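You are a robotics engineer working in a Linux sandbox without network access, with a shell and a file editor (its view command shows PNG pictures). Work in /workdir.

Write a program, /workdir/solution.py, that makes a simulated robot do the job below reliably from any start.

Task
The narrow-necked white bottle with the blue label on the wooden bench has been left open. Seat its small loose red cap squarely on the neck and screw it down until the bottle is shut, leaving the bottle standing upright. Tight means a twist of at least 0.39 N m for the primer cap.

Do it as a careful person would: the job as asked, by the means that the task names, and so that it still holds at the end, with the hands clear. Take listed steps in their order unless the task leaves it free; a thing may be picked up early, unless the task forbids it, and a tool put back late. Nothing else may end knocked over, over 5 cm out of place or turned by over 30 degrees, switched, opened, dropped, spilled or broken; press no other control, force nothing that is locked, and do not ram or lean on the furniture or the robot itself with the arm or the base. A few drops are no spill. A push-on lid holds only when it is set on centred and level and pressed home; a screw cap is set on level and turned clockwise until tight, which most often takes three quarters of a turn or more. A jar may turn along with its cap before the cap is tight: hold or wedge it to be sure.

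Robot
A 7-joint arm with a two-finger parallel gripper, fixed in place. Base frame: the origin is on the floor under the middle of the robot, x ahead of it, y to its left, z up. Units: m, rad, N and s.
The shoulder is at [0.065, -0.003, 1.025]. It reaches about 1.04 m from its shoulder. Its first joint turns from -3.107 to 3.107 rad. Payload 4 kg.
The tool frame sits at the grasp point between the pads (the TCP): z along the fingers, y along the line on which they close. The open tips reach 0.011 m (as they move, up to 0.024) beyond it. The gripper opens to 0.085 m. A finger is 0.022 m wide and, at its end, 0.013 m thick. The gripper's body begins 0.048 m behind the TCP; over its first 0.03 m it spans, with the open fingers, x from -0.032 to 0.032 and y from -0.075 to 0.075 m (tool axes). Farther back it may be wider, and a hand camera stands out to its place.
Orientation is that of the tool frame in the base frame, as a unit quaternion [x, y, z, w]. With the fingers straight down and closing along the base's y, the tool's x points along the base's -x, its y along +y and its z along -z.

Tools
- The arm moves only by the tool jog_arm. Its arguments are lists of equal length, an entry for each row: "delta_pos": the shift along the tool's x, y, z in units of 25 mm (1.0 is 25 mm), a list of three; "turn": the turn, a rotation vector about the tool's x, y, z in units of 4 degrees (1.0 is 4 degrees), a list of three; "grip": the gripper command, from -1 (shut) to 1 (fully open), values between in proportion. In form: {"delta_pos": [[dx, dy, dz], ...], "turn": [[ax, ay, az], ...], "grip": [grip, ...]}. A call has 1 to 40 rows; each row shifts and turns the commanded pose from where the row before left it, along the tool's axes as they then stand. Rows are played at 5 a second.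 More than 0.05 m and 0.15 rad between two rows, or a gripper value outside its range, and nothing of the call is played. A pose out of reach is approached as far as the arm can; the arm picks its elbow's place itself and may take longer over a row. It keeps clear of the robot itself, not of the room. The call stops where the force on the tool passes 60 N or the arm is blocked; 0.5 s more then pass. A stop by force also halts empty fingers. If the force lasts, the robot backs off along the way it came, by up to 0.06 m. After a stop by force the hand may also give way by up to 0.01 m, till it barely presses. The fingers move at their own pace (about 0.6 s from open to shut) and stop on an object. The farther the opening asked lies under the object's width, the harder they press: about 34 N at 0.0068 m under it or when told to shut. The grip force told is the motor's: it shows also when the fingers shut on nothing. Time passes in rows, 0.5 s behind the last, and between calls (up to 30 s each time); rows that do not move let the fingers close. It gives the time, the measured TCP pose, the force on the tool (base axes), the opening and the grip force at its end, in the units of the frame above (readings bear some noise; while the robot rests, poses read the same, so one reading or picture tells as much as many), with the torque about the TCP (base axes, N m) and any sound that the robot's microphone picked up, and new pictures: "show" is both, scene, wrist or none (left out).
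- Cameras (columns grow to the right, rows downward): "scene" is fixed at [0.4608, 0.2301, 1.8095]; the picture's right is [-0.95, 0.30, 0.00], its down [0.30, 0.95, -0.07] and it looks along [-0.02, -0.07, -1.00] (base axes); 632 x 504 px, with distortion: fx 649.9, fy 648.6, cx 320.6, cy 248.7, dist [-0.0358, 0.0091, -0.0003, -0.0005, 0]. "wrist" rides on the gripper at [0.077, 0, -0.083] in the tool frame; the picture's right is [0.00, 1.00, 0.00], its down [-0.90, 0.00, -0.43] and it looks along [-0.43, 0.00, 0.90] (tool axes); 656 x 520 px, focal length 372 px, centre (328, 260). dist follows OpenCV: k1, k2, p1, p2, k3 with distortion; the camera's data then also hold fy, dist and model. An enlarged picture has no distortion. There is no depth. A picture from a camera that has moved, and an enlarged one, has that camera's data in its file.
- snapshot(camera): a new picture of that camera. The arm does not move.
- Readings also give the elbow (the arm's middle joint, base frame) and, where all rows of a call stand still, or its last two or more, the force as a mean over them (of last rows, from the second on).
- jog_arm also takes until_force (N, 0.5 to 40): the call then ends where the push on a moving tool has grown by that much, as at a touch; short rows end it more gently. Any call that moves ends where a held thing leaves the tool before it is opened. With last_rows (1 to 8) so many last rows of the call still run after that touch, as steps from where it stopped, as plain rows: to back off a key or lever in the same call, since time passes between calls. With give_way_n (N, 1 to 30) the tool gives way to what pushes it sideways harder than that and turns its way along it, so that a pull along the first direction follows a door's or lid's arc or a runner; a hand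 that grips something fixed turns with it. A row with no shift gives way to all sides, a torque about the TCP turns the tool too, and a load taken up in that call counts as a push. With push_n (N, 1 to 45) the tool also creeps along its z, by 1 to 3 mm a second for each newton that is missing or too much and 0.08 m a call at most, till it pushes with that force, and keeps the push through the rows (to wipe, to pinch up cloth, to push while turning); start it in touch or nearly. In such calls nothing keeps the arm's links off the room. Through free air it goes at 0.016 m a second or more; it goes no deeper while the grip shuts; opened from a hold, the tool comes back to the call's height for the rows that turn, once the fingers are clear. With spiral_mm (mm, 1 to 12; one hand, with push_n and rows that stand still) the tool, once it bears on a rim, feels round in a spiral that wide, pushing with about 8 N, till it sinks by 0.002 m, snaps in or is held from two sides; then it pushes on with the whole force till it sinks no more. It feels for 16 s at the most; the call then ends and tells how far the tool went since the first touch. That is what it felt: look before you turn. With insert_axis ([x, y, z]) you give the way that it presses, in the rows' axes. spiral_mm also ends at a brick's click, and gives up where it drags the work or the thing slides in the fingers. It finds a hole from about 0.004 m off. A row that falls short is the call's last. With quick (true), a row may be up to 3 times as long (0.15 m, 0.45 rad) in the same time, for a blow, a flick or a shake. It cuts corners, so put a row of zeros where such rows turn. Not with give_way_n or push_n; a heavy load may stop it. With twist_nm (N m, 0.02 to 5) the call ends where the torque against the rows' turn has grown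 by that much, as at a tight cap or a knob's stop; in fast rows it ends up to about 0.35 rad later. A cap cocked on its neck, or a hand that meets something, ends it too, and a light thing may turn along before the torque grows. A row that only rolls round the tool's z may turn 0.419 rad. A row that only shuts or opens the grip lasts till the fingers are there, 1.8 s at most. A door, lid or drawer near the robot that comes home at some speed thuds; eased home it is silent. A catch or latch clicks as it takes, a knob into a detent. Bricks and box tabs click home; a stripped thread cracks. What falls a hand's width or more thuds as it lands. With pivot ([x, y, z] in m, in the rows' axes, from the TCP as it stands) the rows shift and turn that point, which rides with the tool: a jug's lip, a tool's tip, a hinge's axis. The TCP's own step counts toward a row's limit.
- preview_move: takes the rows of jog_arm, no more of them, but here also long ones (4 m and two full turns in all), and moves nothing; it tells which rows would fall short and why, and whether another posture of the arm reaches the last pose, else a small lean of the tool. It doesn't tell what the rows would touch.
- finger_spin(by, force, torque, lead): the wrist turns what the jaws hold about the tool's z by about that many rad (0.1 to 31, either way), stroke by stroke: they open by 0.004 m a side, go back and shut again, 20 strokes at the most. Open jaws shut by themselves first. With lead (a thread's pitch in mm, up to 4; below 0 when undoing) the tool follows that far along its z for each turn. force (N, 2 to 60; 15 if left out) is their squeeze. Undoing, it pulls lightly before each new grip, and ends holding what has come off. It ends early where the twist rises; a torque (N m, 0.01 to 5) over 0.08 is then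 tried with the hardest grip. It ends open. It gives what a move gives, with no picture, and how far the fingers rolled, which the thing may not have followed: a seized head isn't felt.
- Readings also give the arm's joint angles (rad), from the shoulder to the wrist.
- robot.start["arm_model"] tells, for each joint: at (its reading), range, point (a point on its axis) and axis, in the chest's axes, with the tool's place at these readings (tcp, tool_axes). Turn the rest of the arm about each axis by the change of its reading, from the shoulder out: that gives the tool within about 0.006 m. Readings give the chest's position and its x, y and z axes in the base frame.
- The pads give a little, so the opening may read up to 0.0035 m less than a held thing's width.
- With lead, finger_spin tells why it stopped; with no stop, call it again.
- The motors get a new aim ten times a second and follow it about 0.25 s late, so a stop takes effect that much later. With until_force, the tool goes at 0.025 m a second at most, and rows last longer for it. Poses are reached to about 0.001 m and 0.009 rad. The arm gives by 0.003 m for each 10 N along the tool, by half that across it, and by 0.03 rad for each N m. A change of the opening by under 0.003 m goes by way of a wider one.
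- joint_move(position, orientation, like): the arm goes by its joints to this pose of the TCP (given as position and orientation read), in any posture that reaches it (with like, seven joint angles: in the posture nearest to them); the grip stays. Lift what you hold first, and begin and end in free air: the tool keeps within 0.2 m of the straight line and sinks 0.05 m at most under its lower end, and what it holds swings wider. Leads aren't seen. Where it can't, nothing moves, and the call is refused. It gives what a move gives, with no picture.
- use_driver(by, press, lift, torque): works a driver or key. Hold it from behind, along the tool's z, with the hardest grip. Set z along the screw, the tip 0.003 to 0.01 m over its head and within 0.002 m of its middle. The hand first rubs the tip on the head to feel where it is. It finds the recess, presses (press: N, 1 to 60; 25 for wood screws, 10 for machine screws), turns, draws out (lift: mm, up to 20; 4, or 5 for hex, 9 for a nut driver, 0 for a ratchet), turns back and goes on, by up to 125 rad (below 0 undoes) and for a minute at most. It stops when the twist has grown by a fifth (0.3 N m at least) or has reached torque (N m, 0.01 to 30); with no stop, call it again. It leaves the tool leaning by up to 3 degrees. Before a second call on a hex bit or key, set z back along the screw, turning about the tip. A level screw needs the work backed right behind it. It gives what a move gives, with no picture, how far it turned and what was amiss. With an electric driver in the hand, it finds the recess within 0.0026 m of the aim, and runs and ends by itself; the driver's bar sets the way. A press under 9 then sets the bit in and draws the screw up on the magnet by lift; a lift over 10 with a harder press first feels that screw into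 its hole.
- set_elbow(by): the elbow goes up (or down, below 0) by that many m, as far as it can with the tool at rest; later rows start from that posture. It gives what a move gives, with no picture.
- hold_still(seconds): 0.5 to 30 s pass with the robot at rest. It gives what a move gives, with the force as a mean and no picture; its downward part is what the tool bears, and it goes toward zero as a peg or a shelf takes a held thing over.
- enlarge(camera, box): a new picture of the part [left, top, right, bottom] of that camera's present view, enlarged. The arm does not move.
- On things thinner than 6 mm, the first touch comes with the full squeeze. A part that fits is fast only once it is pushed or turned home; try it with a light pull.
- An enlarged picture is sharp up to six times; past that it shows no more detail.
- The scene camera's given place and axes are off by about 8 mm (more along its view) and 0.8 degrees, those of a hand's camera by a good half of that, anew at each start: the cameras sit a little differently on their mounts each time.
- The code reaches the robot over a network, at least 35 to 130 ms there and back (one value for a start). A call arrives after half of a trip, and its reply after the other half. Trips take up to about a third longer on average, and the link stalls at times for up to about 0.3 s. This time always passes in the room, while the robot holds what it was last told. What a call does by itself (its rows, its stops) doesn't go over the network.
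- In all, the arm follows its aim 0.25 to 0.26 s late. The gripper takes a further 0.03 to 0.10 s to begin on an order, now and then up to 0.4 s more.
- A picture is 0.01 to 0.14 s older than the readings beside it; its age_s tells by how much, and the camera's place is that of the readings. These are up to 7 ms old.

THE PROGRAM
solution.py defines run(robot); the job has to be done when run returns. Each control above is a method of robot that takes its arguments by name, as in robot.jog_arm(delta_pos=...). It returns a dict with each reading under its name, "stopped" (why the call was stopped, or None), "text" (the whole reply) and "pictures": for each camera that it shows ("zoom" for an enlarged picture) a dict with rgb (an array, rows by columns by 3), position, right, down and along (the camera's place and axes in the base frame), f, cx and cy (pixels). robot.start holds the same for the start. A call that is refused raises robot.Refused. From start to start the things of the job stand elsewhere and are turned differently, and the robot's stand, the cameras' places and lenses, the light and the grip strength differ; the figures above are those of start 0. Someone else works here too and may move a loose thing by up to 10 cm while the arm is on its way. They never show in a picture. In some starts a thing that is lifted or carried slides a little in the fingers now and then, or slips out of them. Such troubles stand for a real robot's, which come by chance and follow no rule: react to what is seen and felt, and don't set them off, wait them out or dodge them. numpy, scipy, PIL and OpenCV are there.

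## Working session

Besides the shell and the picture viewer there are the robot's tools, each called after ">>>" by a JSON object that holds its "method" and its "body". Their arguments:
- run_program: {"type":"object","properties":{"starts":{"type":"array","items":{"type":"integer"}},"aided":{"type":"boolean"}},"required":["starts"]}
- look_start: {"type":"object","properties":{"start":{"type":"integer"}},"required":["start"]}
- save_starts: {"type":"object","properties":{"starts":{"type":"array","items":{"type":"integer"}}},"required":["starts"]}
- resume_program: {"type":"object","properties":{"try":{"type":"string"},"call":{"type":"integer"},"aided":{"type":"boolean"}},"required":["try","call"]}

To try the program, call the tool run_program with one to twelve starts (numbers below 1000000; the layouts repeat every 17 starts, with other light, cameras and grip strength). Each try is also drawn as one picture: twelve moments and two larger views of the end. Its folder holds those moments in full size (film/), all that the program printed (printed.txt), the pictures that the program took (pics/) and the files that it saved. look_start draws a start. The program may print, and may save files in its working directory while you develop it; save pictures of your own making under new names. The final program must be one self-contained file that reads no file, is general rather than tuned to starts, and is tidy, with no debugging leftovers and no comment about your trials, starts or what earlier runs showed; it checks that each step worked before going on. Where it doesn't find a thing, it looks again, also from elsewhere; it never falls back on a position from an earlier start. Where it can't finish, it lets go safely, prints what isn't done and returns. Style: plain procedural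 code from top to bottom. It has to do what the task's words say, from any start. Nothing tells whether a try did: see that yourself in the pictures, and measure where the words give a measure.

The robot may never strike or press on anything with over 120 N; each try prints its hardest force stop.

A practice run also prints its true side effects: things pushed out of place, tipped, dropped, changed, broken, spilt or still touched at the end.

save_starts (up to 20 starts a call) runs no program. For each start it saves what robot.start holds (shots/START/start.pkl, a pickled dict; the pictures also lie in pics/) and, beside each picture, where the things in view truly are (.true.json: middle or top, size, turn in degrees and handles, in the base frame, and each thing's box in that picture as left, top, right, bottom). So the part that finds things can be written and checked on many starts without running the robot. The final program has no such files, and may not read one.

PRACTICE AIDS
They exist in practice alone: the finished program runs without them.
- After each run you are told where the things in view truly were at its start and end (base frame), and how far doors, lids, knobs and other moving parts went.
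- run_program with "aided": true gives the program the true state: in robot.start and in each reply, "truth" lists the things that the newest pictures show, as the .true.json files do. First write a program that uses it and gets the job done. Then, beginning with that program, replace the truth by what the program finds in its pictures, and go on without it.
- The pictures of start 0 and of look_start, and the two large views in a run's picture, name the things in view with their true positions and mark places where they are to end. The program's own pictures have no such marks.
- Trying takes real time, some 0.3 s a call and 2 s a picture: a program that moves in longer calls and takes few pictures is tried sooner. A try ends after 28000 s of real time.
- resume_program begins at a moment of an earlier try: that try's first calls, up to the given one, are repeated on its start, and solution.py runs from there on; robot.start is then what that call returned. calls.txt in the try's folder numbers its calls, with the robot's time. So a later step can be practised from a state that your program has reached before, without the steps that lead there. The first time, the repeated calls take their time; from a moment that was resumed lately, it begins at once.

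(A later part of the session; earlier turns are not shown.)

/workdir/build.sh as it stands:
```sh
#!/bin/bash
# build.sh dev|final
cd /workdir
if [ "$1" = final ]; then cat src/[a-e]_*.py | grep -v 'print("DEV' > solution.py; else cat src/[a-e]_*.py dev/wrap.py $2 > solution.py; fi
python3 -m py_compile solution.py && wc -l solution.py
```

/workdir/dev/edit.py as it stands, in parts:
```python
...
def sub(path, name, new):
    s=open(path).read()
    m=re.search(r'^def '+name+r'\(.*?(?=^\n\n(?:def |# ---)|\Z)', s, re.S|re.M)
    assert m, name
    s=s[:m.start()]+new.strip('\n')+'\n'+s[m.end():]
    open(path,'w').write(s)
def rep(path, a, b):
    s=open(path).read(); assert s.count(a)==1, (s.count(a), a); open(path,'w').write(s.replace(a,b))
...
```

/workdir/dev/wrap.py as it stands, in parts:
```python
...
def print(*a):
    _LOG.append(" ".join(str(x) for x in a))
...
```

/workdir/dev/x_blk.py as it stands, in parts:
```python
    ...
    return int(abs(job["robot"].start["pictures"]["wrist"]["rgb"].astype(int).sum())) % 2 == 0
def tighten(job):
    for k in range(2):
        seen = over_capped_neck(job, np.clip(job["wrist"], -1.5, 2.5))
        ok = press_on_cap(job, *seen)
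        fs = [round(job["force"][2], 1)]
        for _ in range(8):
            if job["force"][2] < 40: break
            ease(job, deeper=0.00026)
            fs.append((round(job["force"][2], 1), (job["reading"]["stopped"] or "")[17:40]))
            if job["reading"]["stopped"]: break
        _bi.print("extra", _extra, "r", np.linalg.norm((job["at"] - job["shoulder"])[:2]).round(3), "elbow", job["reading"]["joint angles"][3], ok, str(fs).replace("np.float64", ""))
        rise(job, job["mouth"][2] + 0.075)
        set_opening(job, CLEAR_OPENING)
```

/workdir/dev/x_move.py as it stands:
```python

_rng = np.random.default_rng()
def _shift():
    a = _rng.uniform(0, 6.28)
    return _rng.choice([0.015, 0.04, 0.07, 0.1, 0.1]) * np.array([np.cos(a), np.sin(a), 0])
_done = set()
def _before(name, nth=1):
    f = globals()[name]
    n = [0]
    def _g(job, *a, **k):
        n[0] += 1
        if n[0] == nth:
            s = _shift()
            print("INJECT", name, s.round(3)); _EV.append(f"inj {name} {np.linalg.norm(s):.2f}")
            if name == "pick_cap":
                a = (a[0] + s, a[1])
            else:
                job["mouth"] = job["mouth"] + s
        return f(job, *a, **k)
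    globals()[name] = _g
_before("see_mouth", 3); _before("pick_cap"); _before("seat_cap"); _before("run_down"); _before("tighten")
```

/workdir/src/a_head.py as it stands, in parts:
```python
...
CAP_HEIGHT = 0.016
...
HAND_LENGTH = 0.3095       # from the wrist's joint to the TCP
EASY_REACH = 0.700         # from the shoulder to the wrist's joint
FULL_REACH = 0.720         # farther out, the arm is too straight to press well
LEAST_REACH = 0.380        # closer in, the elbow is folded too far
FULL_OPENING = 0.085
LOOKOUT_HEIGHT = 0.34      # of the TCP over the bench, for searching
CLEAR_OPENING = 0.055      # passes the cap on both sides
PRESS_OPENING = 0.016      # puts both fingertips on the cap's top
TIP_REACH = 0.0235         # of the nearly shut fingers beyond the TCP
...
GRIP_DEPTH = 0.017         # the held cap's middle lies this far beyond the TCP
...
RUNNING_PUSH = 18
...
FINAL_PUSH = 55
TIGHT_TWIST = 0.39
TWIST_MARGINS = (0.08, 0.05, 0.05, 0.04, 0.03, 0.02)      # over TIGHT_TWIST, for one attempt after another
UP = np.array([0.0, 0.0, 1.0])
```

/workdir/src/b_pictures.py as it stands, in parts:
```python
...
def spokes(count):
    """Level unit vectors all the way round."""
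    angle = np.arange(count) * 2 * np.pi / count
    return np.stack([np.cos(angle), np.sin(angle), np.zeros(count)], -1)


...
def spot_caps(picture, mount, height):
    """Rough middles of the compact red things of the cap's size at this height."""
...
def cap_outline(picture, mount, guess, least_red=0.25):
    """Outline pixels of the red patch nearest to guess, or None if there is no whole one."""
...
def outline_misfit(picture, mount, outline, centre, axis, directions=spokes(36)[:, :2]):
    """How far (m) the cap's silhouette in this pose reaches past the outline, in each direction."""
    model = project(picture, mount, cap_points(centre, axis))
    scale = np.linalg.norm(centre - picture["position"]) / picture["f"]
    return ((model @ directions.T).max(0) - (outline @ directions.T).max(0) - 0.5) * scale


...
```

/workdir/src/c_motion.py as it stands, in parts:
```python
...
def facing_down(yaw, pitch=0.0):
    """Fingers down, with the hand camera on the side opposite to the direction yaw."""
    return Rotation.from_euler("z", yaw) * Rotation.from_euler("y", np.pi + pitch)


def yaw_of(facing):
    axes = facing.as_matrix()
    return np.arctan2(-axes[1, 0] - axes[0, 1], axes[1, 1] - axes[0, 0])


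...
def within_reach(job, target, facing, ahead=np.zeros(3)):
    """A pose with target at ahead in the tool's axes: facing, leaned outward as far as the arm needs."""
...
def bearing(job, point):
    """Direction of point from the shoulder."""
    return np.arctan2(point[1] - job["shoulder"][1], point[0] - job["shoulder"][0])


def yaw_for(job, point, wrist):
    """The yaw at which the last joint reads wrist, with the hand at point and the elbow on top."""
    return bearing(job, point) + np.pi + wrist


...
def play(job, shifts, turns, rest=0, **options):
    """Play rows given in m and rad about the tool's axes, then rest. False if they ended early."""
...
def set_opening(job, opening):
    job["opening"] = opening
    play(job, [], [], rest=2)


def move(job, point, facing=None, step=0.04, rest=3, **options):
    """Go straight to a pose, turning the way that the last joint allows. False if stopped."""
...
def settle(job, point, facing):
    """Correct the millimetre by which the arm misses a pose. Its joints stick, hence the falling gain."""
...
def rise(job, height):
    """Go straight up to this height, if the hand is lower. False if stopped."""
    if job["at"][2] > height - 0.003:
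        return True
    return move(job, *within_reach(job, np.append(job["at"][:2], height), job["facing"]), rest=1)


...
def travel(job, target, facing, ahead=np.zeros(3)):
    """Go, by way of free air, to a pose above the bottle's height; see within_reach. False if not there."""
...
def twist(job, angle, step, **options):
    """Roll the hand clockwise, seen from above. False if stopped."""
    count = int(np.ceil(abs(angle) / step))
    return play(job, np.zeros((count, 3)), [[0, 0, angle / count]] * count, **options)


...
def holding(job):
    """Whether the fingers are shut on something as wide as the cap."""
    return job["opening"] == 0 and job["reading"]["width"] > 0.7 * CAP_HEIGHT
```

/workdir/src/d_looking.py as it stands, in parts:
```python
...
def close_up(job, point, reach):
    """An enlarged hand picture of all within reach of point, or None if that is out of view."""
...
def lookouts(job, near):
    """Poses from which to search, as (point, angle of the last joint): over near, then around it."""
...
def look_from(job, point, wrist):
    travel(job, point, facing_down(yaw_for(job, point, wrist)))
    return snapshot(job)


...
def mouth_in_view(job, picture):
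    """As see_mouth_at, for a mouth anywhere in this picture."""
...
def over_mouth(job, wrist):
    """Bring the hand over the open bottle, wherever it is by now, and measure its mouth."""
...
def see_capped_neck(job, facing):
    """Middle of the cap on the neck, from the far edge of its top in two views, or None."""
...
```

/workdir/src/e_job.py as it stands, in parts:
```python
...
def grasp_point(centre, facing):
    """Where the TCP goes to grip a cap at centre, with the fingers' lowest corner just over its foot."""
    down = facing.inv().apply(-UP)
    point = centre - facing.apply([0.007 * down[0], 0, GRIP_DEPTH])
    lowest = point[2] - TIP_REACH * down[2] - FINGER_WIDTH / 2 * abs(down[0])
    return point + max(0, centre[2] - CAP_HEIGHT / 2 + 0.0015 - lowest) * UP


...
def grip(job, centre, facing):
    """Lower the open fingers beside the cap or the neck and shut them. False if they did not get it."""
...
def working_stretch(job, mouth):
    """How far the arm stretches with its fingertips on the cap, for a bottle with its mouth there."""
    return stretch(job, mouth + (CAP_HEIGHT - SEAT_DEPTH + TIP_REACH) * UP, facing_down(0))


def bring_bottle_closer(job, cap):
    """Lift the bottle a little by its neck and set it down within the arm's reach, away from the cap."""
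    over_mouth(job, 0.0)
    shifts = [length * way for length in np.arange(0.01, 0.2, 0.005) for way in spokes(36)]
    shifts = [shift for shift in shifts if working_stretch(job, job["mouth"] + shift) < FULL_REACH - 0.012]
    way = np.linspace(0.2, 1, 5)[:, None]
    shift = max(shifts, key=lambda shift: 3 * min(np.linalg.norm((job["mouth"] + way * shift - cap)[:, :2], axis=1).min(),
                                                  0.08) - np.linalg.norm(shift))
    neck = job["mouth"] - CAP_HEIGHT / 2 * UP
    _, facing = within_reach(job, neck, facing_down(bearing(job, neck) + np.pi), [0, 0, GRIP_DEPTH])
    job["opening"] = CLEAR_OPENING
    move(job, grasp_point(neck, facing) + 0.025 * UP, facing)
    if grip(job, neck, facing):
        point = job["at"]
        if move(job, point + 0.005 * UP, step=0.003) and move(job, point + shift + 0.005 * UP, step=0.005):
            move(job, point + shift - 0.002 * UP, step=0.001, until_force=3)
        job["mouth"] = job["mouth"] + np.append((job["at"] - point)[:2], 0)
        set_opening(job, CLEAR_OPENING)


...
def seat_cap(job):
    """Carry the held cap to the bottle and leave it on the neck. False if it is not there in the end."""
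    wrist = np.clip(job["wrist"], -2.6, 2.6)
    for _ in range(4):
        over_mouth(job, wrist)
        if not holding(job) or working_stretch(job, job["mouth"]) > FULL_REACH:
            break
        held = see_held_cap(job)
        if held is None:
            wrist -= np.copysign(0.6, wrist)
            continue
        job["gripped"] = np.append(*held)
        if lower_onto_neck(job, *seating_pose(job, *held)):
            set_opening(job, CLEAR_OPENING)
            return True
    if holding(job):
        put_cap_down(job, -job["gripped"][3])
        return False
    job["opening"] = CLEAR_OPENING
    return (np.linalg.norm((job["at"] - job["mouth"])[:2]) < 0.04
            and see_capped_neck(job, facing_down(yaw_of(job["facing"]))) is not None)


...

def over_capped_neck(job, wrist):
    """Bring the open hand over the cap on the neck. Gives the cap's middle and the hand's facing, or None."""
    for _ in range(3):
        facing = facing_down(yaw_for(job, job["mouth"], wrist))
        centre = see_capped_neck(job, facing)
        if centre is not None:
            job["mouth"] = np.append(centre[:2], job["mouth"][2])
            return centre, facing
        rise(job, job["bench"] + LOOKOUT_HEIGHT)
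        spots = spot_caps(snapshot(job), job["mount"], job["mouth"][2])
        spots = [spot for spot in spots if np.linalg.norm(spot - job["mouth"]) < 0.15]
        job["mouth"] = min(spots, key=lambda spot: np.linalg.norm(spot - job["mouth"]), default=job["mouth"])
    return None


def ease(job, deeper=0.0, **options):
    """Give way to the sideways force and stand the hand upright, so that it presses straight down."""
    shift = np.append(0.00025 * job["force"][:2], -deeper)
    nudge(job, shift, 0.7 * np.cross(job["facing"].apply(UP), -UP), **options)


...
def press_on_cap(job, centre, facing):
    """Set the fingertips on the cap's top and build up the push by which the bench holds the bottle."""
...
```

```bash
cd /workdir && python3 - <<'EOF'
exec(open('/workdir/dev/edit.py').read())
rep(A,"""EASY_REACH = 0.700         # from the shoulder to the wrist's joint
FULL_REACH = 0.720         # farther out, the arm is too straight to press well
""","""EASY_REACH = 0.700         # from the shoulder to the wrist's joint
FULL_REACH = 0.720         # farther out, the arm is all but straight
PRESS_REACH = 0.680        # farther out, the arm cannot press hard
""")
sub(D,"see_capped_neck",'''def see_capped_neck(job, mouth, wrist):
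    """Bring the open hand over the cap that is expected on this mouth, and measure the far edge
    of its top in two views. Gives the cap's middle and the hand's facing, or None."""
    facing = facing_down(yaw_for(job, mouth, wrist))
    guess = mouth - 0.002 * UP
    views = []
    for aside in (0.045, 0.0):
        travel(job, mouth, facing, [aside, 0, 0.06])
        picture = close_up(job, guess, 0.032)
        outline = None if picture is None else cap_outline(picture, job["mount"], guess)
        if outline is None:
            return None
        views.append((picture, outline))
    far_side = spokes(36)[:19, :2]
    fit = least_squares(lambda p: np.concatenate([outline_misfit(picture, job["mount"], outline, p, UP, far_side)
                                                  for picture, outline in views]) * 1000, guess, x_scale=0.001)
    print("DEV capped", fit.x.round(4), "over mouth", ((fit.x - mouth) * 1000).round(2), np.sqrt(np.mean(fit.fun ** 2)).round(2))
    if np.sqrt(np.mean(fit.fun ** 2)) > 0.5 or abs(fit.x[2] - guess[2]) > 0.012:
        return None
    job["mouth"] = np.append(fit.x[:2], mouth[2])
    return fit.x, facing


def over_capped_neck(job, wrist):
    """As see_capped_neck, wherever the bottle is by now. None if it is open or not to be seen."""
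    seen = see_capped_neck(job, job["mouth"], wrist)
    for lookout in lookouts(job, job["mouth"]):
        if seen is not None:
            break
        picture = look_from(job, *lookout)
        if mouth_in_view(job, picture):
            break
        for spot in spot_caps(picture, job["mount"], job["mouth"][2]):
            if seen is None and np.linalg.norm(spot - job["mouth"]) < 0.15:
                seen = see_capped_neck(job, spot, wrist)
    return seen
''')
sub(E,"over_capped_neck","")
rep(E,"""    return (np.linalg.norm((job["at"] - job["mouth"])[:2]) < 0.04
            and see_capped_neck(job, facing_down(yaw_of(job["facing"]))) is not None)""","""    return np.linalg.norm((job["at"] - job["mouth"])[:2]) < 0.04 and see_capped_neck(job, job["mouth"], wrist) is not None""")
s=open(E).read()
s=s.replace('working_stretch(job, job["mouth"]) > FULL_REACH','working_stretch(job, job["mouth"]) > PRESS_REACH')
s=s.replace('working_stretch(job, job["mouth"] + shift) < FULL_REACH - 0.012','working_stretch(job, job["mouth"] + shift) < PRESS_REACH - 0.012')
open(E,'w').write(s)
EOF
sed -n '/^def bring_bottle_closer/,/^# ---.*seating/p;/screwing it down/,/^def turn_until/p' src/e_job.py; cat dev/edit.py
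```

```text
def bring_bottle_closer(job, cap):
    """Lift the bottle a little by its neck and set it down within the arm's reach, away from the cap."""
    over_mouth(job, 0.0)
    shifts = [length * way for length in np.arange(0.01, 0.2, 0.005) for way in spokes(36)]
    shifts = [shift for shift in shifts if working_stretch(job, job["mouth"] + shift) < PRESS_REACH - 0.012]
    way = np.linspace(0.2, 1, 5)[:, None]
    shift = max(shifts, key=lambda shift: 3 * min(np.linalg.norm((job["mouth"] + way * shift - cap)[:, :2], axis=1).min(),
                                                  0.08) - np.linalg.norm(shift))
    neck = job["mouth"] - CAP_HEIGHT / 2 * UP
    _, facing = within_reach(job, neck, facing_down(bearing(job, neck) + np.pi), [0, 0, GRIP_DEPTH])
    job["opening"] = CLEAR_OPENING
    move(job, grasp_point(neck, facing) + 0.025 * UP, facing)
    if grip(job, neck, facing):
        point = job["at"]
        if move(job, point + 0.005 * UP, step=0.003) and move(job, point + shift + 0.005 * UP, step=0.005):
            move(job, point + shift - 0.002 * UP, step=0.001, until_force=3)
        job["mouth"] = job["mouth"] + np.append((job["at"] - point)[:2], 0)
        set_opening(job, CLEAR_OPENING)


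# ---------------------------------------------------------------- seating the cap
# ---------------------------------------------------------------- screwing it down




def ease(job, deeper=0.0, **options):
    """Give way to the sideways force and stand the hand upright, so that it presses straight down."""
    shift = np.append(0.00025 * job["force"][:2], -deeper)
    nudge(job, shift, 0.7 * np.cross(job["facing"].apply(UP), -UP), **options)


def turn_until_snug(job):
import re
def sub(path, name, new):
    s=open(path).read()
    m=re.search(r'^def '+name+r'\(.*?(?=^\n\n(?:def |# ---)|\Z)', s, re.S|re.M)
    assert m, name
    s=s[:m.start()]+new.strip('\n')+'\n'+s[m.end():]
    open(path,'w').write(s)
def rep(path, a, b):
    s=open(path).read(); assert s.count(a)==1, (s.count(a), a); open(path,'w').write(s.replace(a,b))
A,B,C,D,E=['/workdir/src/'+n for n in ('a_head.py','b_pictures.py','c_motion.py','d_looking.py','e_job.py')]
```

```bash
cd /workdir && python3 - <<'EOF'
exec(open('/workdir/dev/edit.py').read())
rep(E,"screwing it down\n\n\n\n\ndef ease","screwing it down\n\ndef ease")
sub(E,"bring_bottle_closer",'''def bring_bottle_closer(job, cap):
    """Lift the bottle a little by its neck and set it down within the arm's reach, away from the cap."""
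    def merit(shift):
        way = job["mouth"] + np.linspace(0.2, 1, 5)[:, None] * shift
        return 3 * min(np.linalg.norm((way - cap)[:, :2], axis=1).min(), 0.08) - np.linalg.norm(shift)

    over_mouth(job, 0.0)
    shifts = [length * way for length in np.arange(0.01, 0.25, 0.005) for way in spokes(36)]
    shift = max((shift for shift in shifts if working_stretch(job, job["mouth"] + shift) < PRESS_REACH - 0.012),
                key=merit, default=None)
    if shift is None:
        raise RuntimeError("the bottle stands out of reach")
    neck = job["mouth"] - CAP_HEIGHT / 2 * UP
    _, facing = within_reach(job, neck, facing_down(bearing(job, neck) + np.pi), [0, 0, GRIP_DEPTH])
    job["opening"] = CLEAR_OPENING
    move(job, grasp_point(neck, facing) + 0.025 * UP, facing)
    if not grip(job, neck, facing):
        return
    point = job["at"]
    if move(job, point + 0.005 * UP, step=0.003):
        move(job, point + shift + 0.005 * UP, step=0.005, until_force=3)
    if holding(job):
        move(job, np.append(job["at"][:2], point[2] - 0.002), step=0.001, until_force=3)
    job["mouth"] = job["mouth"] + np.append((job["at"] - point)[:2], 0)
    set_opening(job, CLEAR_OPENING)
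''')
sub(E,"press_on_cap",'''def press_on_cap(job, centre, facing, push):
    """Set the fingertips on the cap's top and build up the push by which the bench holds the bottle."""
    set_opening(job, PRESS_OPENING)
    point = centre + (CAP_HEIGHT / 2 + TIP_REACH + 0.004) * UP
    move(job, point, facing, step=0.01)
    settle(job, point, facing)
    play(job, [], [], rest=8, push_n=15)
    if abs(job["at"][2] - point[2] + 0.004) > 0.006 or job["force"][2] < 3:
        return False
    for part in (30, 30, 45, 45, 45):
        ease(job, rest=5, push_n=part)
    for _ in range(10):
        missing = push - job["force"][2]
        if abs(missing) < 1 and np.linalg.norm(job["force"][:2]) < 1 or missing > 20:
            break
        ease(job, deeper=0.00026 * missing)
    play(job, [], [], rest=10)
    return job["force"][2] > push - 4
''')
sub(E,"tighten",'''def tighten(job):
    """Twist the snug cap with the pressing fingertips until the wrist feels that it is tight."""
    push, margins = FINAL_PUSH, list(TWIST_MARGINS)
    while margins and push > FINAL_PUSH - 6:
        seen = over_capped_neck(job, np.clip(job["wrist"], -1.5, 2.5))
        if seen is None:
            raise RuntimeError("the cap is not to be seen on the bottle")
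        tight = False
        if press_on_cap(job, *seen, push):
            twist(job, 0.26, 0.04, twist_nm=TIGHT_TWIST + margins.pop(0))
            tight = "torque" in str(job["reading"]["stopped"])
        else:
            push -= 1
        print("DEV tight", tight, len(margins), push, job["reading"]["wrist_torque"][2], job["reading"]["width"])
        rise(job, job["mouth"][2] + 0.075)
        set_opening(job, CLEAR_OPENING)
        if tight:
            return
    raise RuntimeError("the cap is on, but the twist that makes it tight was not reached")
''')
rep(E,"""    return np.linalg.norm((job["at"] - job["mouth"])[:2]) < 0.04 and see_capped_neck(job, job["mouth"], wrist) is not None""",
"""    lost_at_neck = np.linalg.norm((job["at"] - job["mouth"])[:2]) < 0.04
    return lost_at_neck and see_capped_neck(job, job["mouth"], wrist) is not None""")
EOF
sed -i 's/_rng.choice(\[0.015, 0.04, 0.07, 0.1, 0.1\])/_rng.choice([0.03, 0.1, 0.1, 0.1])/' dev/x_move.py
./build.sh dev dev/x_move.py
```

```text
1095 solution.py
```

>>> {"method": "run_program", "body": {"starts": [30,32,33,37,38,39,40,41], "aided": true}}

```text
start 30: the program ran to its end; ended at 196 s after 133 calls; force stops 0; side effects: none; picture: runs/022_start30/film.png
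truly, at the start (base frame, m): primer bottle middle [0.459, 0.229, 0.934], turned 39.0 degrees; primer cap middle [0.551, 0.241, 0.858], turned -45.0 degrees
truly, at the end (base frame, m): primer bottle middle [0.459, 0.228, 0.934], turned 30.0 degrees; primer cap middle [0.459, 0.228, 1.014], turned 52.0 degrees; rubber stamp middle [0.657, 0.417, 0.889], turned -45.0 degrees; wiping rag middle [0.718, 0.178, 0.851]; cement pot middle [0.587, 0.488, 0.875], turned -45.0 degrees; roughed shoe middle [0.826, 0.355, 0.998], turned -135.0 degrees
['DEV turned 253 True', 'DEV tight True 5 55 0.03 0.0154', 'Done: the cap is on and tight.'] calls 133 {'raise_elbow': 2} ['inj see_mouth 0.10', 'inj pick_cap 0.03', 'inj seat_cap 0.10', 'inj run_down 0.10', 'inj tighten 0.10']

start 32: the program ran to its end; ended at 239 s after 168 calls; force stops 0; side effects: none; picture: runs/022_start32/film.png
truly, at the start (base frame, m): primer bottle middle [0.47, 0.305, 0.934], turned -24.0 degrees; measuring beaker middle [0.457, 0.462, 0.897], turned -45.0 degrees; right-foot shoe sole middle [0.2, 0.491, 0.86], turned -42.0 degrees; primer cap middle [0.551, 0.17, 0.858], turned -45.0 degrees
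truly, at the end (base frame, m): primer bottle middle [0.471, 0.304, 0.934], turned -36.0 degrees; primer cap middle [0.471, 0.304, 1.014], turned 58.0 degrees; measuring beaker middle [0.457, 0.462, 0.897], turned -45.0 degrees; cement pot middle [0.587, 0.417, 0.875], turned -45.0 degrees; rubber stamp middle [0.657, 0.347, 0.889], turned -45.0 degrees; roughed shoe middle [0.826, 0.285, 0.998], turned -135.0 degrees
truly, parts that move: bench scale tare button slides from 0 (shut) to 2 (open) mm: -0 at the start, -0 to -0 on the way, -0 at the end; bench supply switch turns from 0 (shut) to 90 (open) degrees: 90 at the start, 90 to 90 on the way, 90 at the end
['DEV turned 251 True', 'DEV tight False 5 55 0.33 0.0177', 'DEV tight True 4 55 0.01 0.0161', 'Done: the cap is on and tight.'] calls 168 {'raise_elbow': 2, 'press_on_cap': 2} ['inj see_mouth 0.10', 'inj pick_cap 0.10', 'inj seat_cap 0.03', 'inj run_down 0.03', 'inj tighten 0.10']

start 33: the program ran to its end; ended at 290 s after 196 calls; force stops 0; side effects: none; picture: runs/022_start33/film.png
truly, at the start (base frame, m): primer bottle middle [0.597, 0.372, 0.934], turned -21.0 degrees; right-foot shoe sole middle [0.235, 0.597, 0.86], turned -42.0 degrees; measuring beaker middle [0.404, 0.588, 0.897], turned -45.0 degrees
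truly, at the end (base frame, m): primer bottle middle [0.535, 0.332, 0.934], turned -31.0 degrees; primer cap middle [0.535, 0.332, 1.014], turned 55.0 degrees; rubber stamp middle [0.693, 0.453, 0.889], turned -45.0 degrees; roughed shoe middle [0.861, 0.391, 0.998], turned -135.0 degrees; cement pot middle [0.622, 0.524, 0.875], turned -45.0 degrees; measuring beaker middle [0.404, 0.588, 0.897], turned -45.0 degrees; wiping rag middle [0.754, 0.213, 0.851]
truly, parts that move: bench supply switch turns from 0 (shut) to 90 (open) degrees: 90 at the start, 90 to 90 on the way, 90 at the end; bench scale tare button slides from 0 (shut) to 2 (open) mm: -0 at the start, -0 to -0 on the way, -0 at the end
['DEV turned 250 True', 'DEV tight False 5 55 0.34 0.0179', 'DEV tight True 4 55 0.0 0.0154', 'Done: the cap is on and tight.'] calls 196 {'find_cap': 2, 'bring_bottle_closer': 1, 'press_on_cap': 2} ['inj see_mouth 0.03', '52:bring_bottle_closer:stopped in row 8: the force on the tool changed by as much as was aske', 'inj pick_cap 0.10', 'inj seat_cap 0.10', 'inj run_down 0.10']

start 37: the program ran to its end; ended at 189 s after 141 calls; force stops 0; side effects: none; picture: runs/022_start37/film.png
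truly, at the start (base frame, m): primer bottle middle [0.479, 0.202, 0.934], turned 89.0 degrees; right-foot shoe sole middle [0.271, 0.491, 0.86], turned -42.0 degrees; measuring beaker middle [0.498, 0.54, 0.897], turned -45.0 degrees; primer cap middle [0.622, 0.17, 0.858], turned -45.0 degrees; cement pot middle [0.658, 0.417, 0.875], turned -45.0 degrees
truly, at the end (base frame, m): primer bottle middle [0.478, 0.201, 0.934], turned 83.0 degrees; primer cap middle [0.478, 0.201, 1.014], turned 94.0 degrees; rubber stamp middle [0.728, 0.346, 0.889], turned -45.0 degrees; cement pot middle [0.658, 0.417, 0.875], turned -45.0 degrees
truly, parts that move: bench scale tare button slides from 0 (shut) to 2 (open) mm: -0 at the start, -0 to -0 on the way, -0 at the end
['DEV turned 250 True', 'DEV tight True 5 55 0.01 0.0161', 'Done: the cap is on and tight.'] calls 141 {'see_held_cap': 2} ['inj see_mouth 0.03', 'inj pick_cap 0.03', 'inj seat_cap 0.10', 'inj run_down 0.10', 'inj tighten 0.10']

start 38: the program ran to its end; ended at 195 s after 141 calls; force stops 0; side effects: none; picture: runs/022_start38/film.png
truly, at the start (base frame, m): primer bottle middle [0.513, 0.176, 0.934], turned -101.0 degrees; primer cap middle [0.622, 0.17, 0.858], turned -45.0 degrees; right-foot shoe sole middle [0.271, 0.491, 0.86], turned -42.0 degrees; measuring beaker middle [0.421, 0.569, 0.897], turned -45.0 degrees; cement pot middle [0.657, 0.417, 0.875], turned -45.0 degrees
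truly, at the end (base frame, m): primer bottle middle [0.513, 0.176, 0.934], turned -108.0 degrees; primer cap middle [0.513, 0.176, 1.014], turned 54.0 degrees; rubber stamp middle [0.728, 0.347, 0.889], turned -45.0 degrees; cement pot middle [0.657, 0.417, 0.875], turned -45.0 degrees; wiping rag middle [0.789, 0.107, 0.851]; roughed shoe middle [0.897, 0.285, 0.998], turned -135.0 degrees
truly, parts that move: bench supply switch turns from 0 (shut) to 90 (open) degrees: 90 at the start, 90 to 90 on the way, 90 at the end; bench scale tare button slides from 0 (shut) to 2 (open) mm: -0 at the start, -0 to -0 on the way, -0 at the end; solvent spray trigger turns from 0 (shut) to 20 (open) degrees: -0 at the start, -0 to -0 on the way, -0 at the end
['DEV turned 251 True', 'DEV tight True 5 55 0.02 0.03', 'Done: the cap is on and tight.'] calls 141 {'search_mouth': 2, 'find_cap': 2, 'pick_cap': 2} ['inj see_mouth 0.10', 'inj pick_cap 0.10', 'inj seat_cap 0.10', 'inj run_down 0.10', 'inj tighten 0.10']

start 39: the program ran to its end; ended at 188 s after 130 calls; force stops 0; side effects: none; picture: runs/022_start39/film.png
truly, at the start (base frame, m): primer bottle middle [0.275, 0.334, 0.934], turned -136.0 degrees; primer cap middle [0.516, 0.205, 0.858], turned -45.0 degrees; measuring beaker middle [0.419, 0.5, 0.897], turned -45.0 degrees; cement pot middle [0.552, 0.453, 0.875], turned -45.0 degrees; rubber stamp middle [0.622, 0.382, 0.889], turned -45.0 degrees; right-foot shoe sole middle [0.165, 0.526, 0.86], turned -42.0 degrees
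truly, at the end (base frame, m): primer bottle middle [0.274, 0.335, 0.934], turned -142.0 degrees; primer cap middle [0.274, 0.335, 1.014], turned 88.0 degrees; measuring beaker middle [0.419, 0.5, 0.897], turned -45.0 degrees; right-foot shoe sole middle [0.165, 0.526, 0.86], turned -42.0 degrees; cement pot middle [0.552, 0.453, 0.875], turned -45.0 degrees
truly, parts that move: bench scale tare button slides from 0 (shut) to 2 (open) mm: -0 at the start, -0 to -0 on the way, -0 at the end; solvent spray trigger turns from 0 (shut) to 20 (open) degrees: -0 at the start, -0 to -0 on the way, -0 at the end; rougher switch turns from 0 (shut) to 60 (open) degrees: 0 at the start, 0 to 0 on the way, 0 at the end; bench supply switch turns from 0 (shut) to 90 (open) degrees: 90 at the start, 90 to 90 on the way, 90 at the end; activator dial turns from 0 (shut) to 180 (open) degrees: 0 at the start, 0 to 0 on the way, 0 at the end
['DEV turned 249 True', 'DEV tight True 5 55 0.01 0.0215', 'Done: the cap is on and tight.'] calls 130 {} ['inj see_mouth 0.10', 'inj pick_cap 0.10', 'inj seat_cap 0.10', 'inj run_down 0.10', 'inj tighten 0.10']

start 40: the program ran to its end; ended at 245 s after 162 calls; force stops 0; side effects: none; picture: runs/022_start40/film.png
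truly, at the start (base frame, m): primer bottle middle [0.515, 0.299, 0.934], turned -45.0 degrees
truly, at the end (base frame, m): primer bottle middle [0.514, 0.302, 0.934], turned -58.0 degrees; primer cap middle [0.514, 0.302, 1.014], turned 56.0 degrees; cement pot middle [0.693, 0.453, 0.875], turned -45.0 degrees; rubber stamp middle [0.764, 0.382, 0.889], turned -45.0 degrees; measuring beaker middle [0.474, 0.586, 0.897], turned -45.0 degrees; right-foot shoe sole middle [0.306, 0.526, 0.86], turned -42.0 degrees
truly, parts that move: bench scale tare button slides from 0 (shut) to 2 (open) mm: -0 at the start, -0 to -0 on the way, -0 at the end; bench supply switch turns from 0 (shut) to 90 (open) degrees: 90 at the start, 90 to 90 on the way, 90 at the end; solvent spray trigger turns from 0 (shut) to 20 (open) degrees: -0 at the start, -0 to -0 on the way, -0 at the end; activator dial turns from 0 (shut) to 180 (open) degrees: 0 at the start, 0 to 0 on the way, 0 at the end
['DEV turned 253 True', 'DEV tight False 5 55 0.41 0.0171', 'DEV tight True 4 55 0.02 0.0155', 'Done: the cap is on and tight.'] calls 162 {'find_cap': 2, 'pick_cap': 2, 'press_on_cap': 2} ['inj see_mouth 0.10', 'inj pick_cap 0.10', 'inj seat_cap 0.10', 'inj run_down 0.10', 'inj tighten 0.03']

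start 41: the program ran to its end; ended at 197 s after 144 calls; force stops 0; side effects: none; picture: runs/022_start41/film.png
truly, at the start (base frame, m): primer bottle middle [0.375, 0.297, 0.934], turned 97.0 degrees; primer cap middle [0.551, 0.241, 0.858], turned -45.0 degrees; right-foot shoe sole middle [0.2, 0.561, 0.86], turned -42.0 degrees; measuring beaker middle [0.384, 0.606, 0.897], turned -45.0 degrees; cement pot middle [0.587, 0.488, 0.875], turned -45.0 degrees; rubber stamp middle [0.657, 0.417, 0.889], turned -45.0 degrees
truly, at the end (base frame, m): primer bottle middle [0.375, 0.298, 0.934], turned 90.0 degrees; primer cap middle [0.375, 0.298, 1.014], turned 71.0 degrees; measuring beaker middle [0.384, 0.606, 0.897], turned -45.0 degrees; cement pot middle [0.587, 0.488, 0.875], turned -45.0 degrees; rubber stamp middle [0.657, 0.417, 0.889], turned -45.0 degrees
truly, parts that move: bench scale tare button slides from 0 (shut) to 2 (open) mm: -0 at the start, -0 to -0 on the way, -0 at the end; bench supply switch turns from 0 (shut) to 90 (open) degrees: 90 at the start, 90 to 90 on the way, 90 at the end
['DEV turned 250 True', 'DEV tight True 5 55 0.0 0.0153', 'Done: the cap is on and tight.'] calls 144 {} ['inj see_mouth 0.10', 'inj pick_cap 0.03', 'inj seat_cap 0.10', 'inj run_down 0.10', 'inj tighten 0.10']
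```

```bash
cd /workdir && cat > dev/x_cock.py <<'EOF'

_tus = turn_until_snug
_first = [True]
def turn_until_snug(job):
    if not _first[0]:
        return _tus(job)
    _first[0] = False
    play(job, [], [], rest=6, push_n=RUNNING_PUSH)
    turned = 0
    n = 1 + int(job["robot"].start["pictures"]["wrist"]["rgb"].astype(int).sum()) % 3
    for k in range(n):
        ease(job, push_n=RUNNING_PUSH)
        twist(job, 0.7, 0.12, push_n=RUNNING_PUSH); turned += 0.7
    play(job, [], [], rest=5, push_n=1)
    return turned, True
EOF
./build.sh dev dev/x_cock.py
```

```text
1089 solution.py
```

>>> {"method": "run_program", "body": {"starts": [42,43,44,45], "aided": true}}

```text
start 42: the program ran to its end; ended at 254 s after 163 calls; force stops 0; side effects: none; picture: runs/023_start42/film.png
truly, at the start (base frame, m): primer bottle middle [0.55, 0.238, 0.934], turned 70.0 degrees
truly, at the end (base frame, m): primer bottle middle [0.548, 0.237, 0.934], turned 62.0 degrees; primer cap middle [0.548, 0.237, 1.014], turned 60.0 degrees; rubber stamp middle [0.693, 0.311, 0.889], turned -45.0 degrees; cement pot middle [0.622, 0.382, 0.875], turned -45.0 degrees; roughed shoe middle [0.861, 0.249, 0.998], turned -135.0 degrees; measuring beaker middle [0.399, 0.442, 0.897], turned -45.0 degrees; wiping rag middle [0.754, 0.072, 0.851]
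truly, parts that move: bench supply switch turns from 0 (shut) to 90 (open) degrees: 90 at the start, 90 to 90 on the way, 90 at the end; bench scale tare button slides from 0 (shut) to 2 (open) mm: -0 at the start, -0 to -0 on the way, -0 at the end
['DEV turned 120 True', 'DEV turned 255 True', 'DEV tight True 5 55 0.04 0.0159', 'Done: the cap is on and tight.'] calls 163 {'raise_elbow': 2, 'see_held_cap': 2, 'lower_onto_neck': 2, 'take_cap_off': 1} []

start 43: the program ran to its end; ended at 268 s after 175 calls; force stops 0; side effects: none; picture: runs/023_start43/film.png
truly, at the start (base frame, m): primer bottle middle [0.522, 0.338, 0.934], turned -144.0 degrees; primer cap middle [0.622, 0.17, 0.858], turned -45.0 degrees
truly, at the end (base frame, m): primer bottle middle [0.523, 0.339, 0.934], turned -155.0 degrees; primer cap middle [0.523, 0.339, 1.014], turned 71.0 degrees; cement pot middle [0.657, 0.417, 0.875], turned -45.0 degrees; rubber stamp middle [0.728, 0.347, 0.889], turned -45.0 degrees; roughed shoe middle [0.897, 0.285, 0.998], turned -135.0 degrees; bench scale tare button middle [0.544, 0.622, 0.869], slid to -0.0 (shut 0.0, open 0.002); measuring beaker middle [0.378, 0.612, 0.897], turned -45.0 degrees; right-foot shoe sole middle [0.271, 0.491, 0.86], turned -42.0 degrees
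truly, parts that move: bench scale tare button slides from 0 (shut) to 2 (open) mm: -0 at the start, -0 to -0 on the way, -0 at the end; activator dial turns from 0 (shut) to 180 (open) degrees: 0 at the start, 0 to 0 on the way, 0 at the end
['DEV turned 120 True', 'DEV turned 257 True', 'DEV tight True 5 55 0.03 0.0158', 'Done: the cap is on and tight.'] calls 175 {'raise_elbow': 2, 'see_held_cap': 2, 'lower_onto_neck': 2, 'take_cap_off': 1} []

start 44: the program ran to its end; ended at 243 s after 167 calls; force stops 0; side effects: none; picture: runs/023_start44/film.png
truly, at the start (base frame, m): primer bottle middle [0.465, 0.219, 0.934], turned -84.0 degrees
truly, at the end (base frame, m): primer bottle middle [0.461, 0.22, 0.934], turned -86.0 degrees; primer cap middle [0.461, 0.22, 1.014], turned 66.0 degrees; rubber stamp middle [0.657, 0.347, 0.889], turned -45.0 degrees; cement pot middle [0.587, 0.417, 0.875], turned -45.0 degrees; roughed shoe middle [0.826, 0.285, 0.998], turned -135.0 degrees; wiping rag middle [0.718, 0.107, 0.851]; measuring beaker middle [0.439, 0.552, 0.897], turned -45.0 degrees
truly, parts that move: bench scale tare button slides from 0 (shut) to 2 (open) mm: -0 at the start, -0 to -0 on the way, -0 at the end
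['DEV turned 80 True', 'DEV turned 248 True', 'DEV tight True 5 55 0.01 0.0134', 'Done: the cap is on and tight.'] calls 167 {'raise_elbow': 2, 'see_held_cap': 2, 'lower_onto_neck': 2, 'take_cap_off': 1} []

start 45: the program ran to its end; ended at 287 s after 182 calls; force stops 0; side effects: none; picture: runs/023_start45/film.png
truly, at the start (base frame, m): primer bottle middle [0.408, 0.26, 0.934], turned 38.0 degrees; primer cap middle [0.587, 0.205, 0.858], turned -45.0 degrees
truly, at the end (base frame, m): primer bottle middle [0.407, 0.258, 0.934], turned 39.0 degrees; primer cap middle [0.407, 0.258, 1.014], turned 60.0 degrees; cement pot middle [0.622, 0.453, 0.875], turned -45.0 degrees; rubber stamp middle [0.693, 0.382, 0.889], turned -45.0 degrees
truly, parts that move: bench scale tare button slides from 0 (shut) to 2 (open) mm: -0 at the start, -0 to -0 on the way, -0 at the end
['DEV turned 120 True', 'DEV turned 255 True', 'DEV tight True 5 55 0.01 0.0155', 'Done: the cap is on and tight.'] calls 182 {'raise_elbow': 2, 'see_held_cap': 2, 'lower_onto_neck': 2, 'take_cap_off': 1} []
```

```bash
cd /workdir && cat > dev/x_drop.py <<'EOF'

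_sc = seat_cap
_first = [True]
def seat_cap(job):
    if _first[0]:
        _first[0] = False
        rng = np.random.default_rng()
        rise(job, job["bench"] + rng.uniform(0.12, 0.24))
        if job["at"][2] > job["bench"] + 0.22:
            move(job, job["at"] + rng.uniform(0, 0.6) * np.append((job["mouth"] - job["at"])[:2], 0))
        job["opening"] = 0.04
        play(job, [[0, rng.uniform(-0.004, 0.004), 0]], [[rng.uniform(-.1, .1), rng.uniform(-.1, .1), 0]], rest=3)
        set_opening(job, 0)
    return _sc(job)
EOF
./build.sh dev dev/x_drop.py
```

```text
1088 solution.py
```

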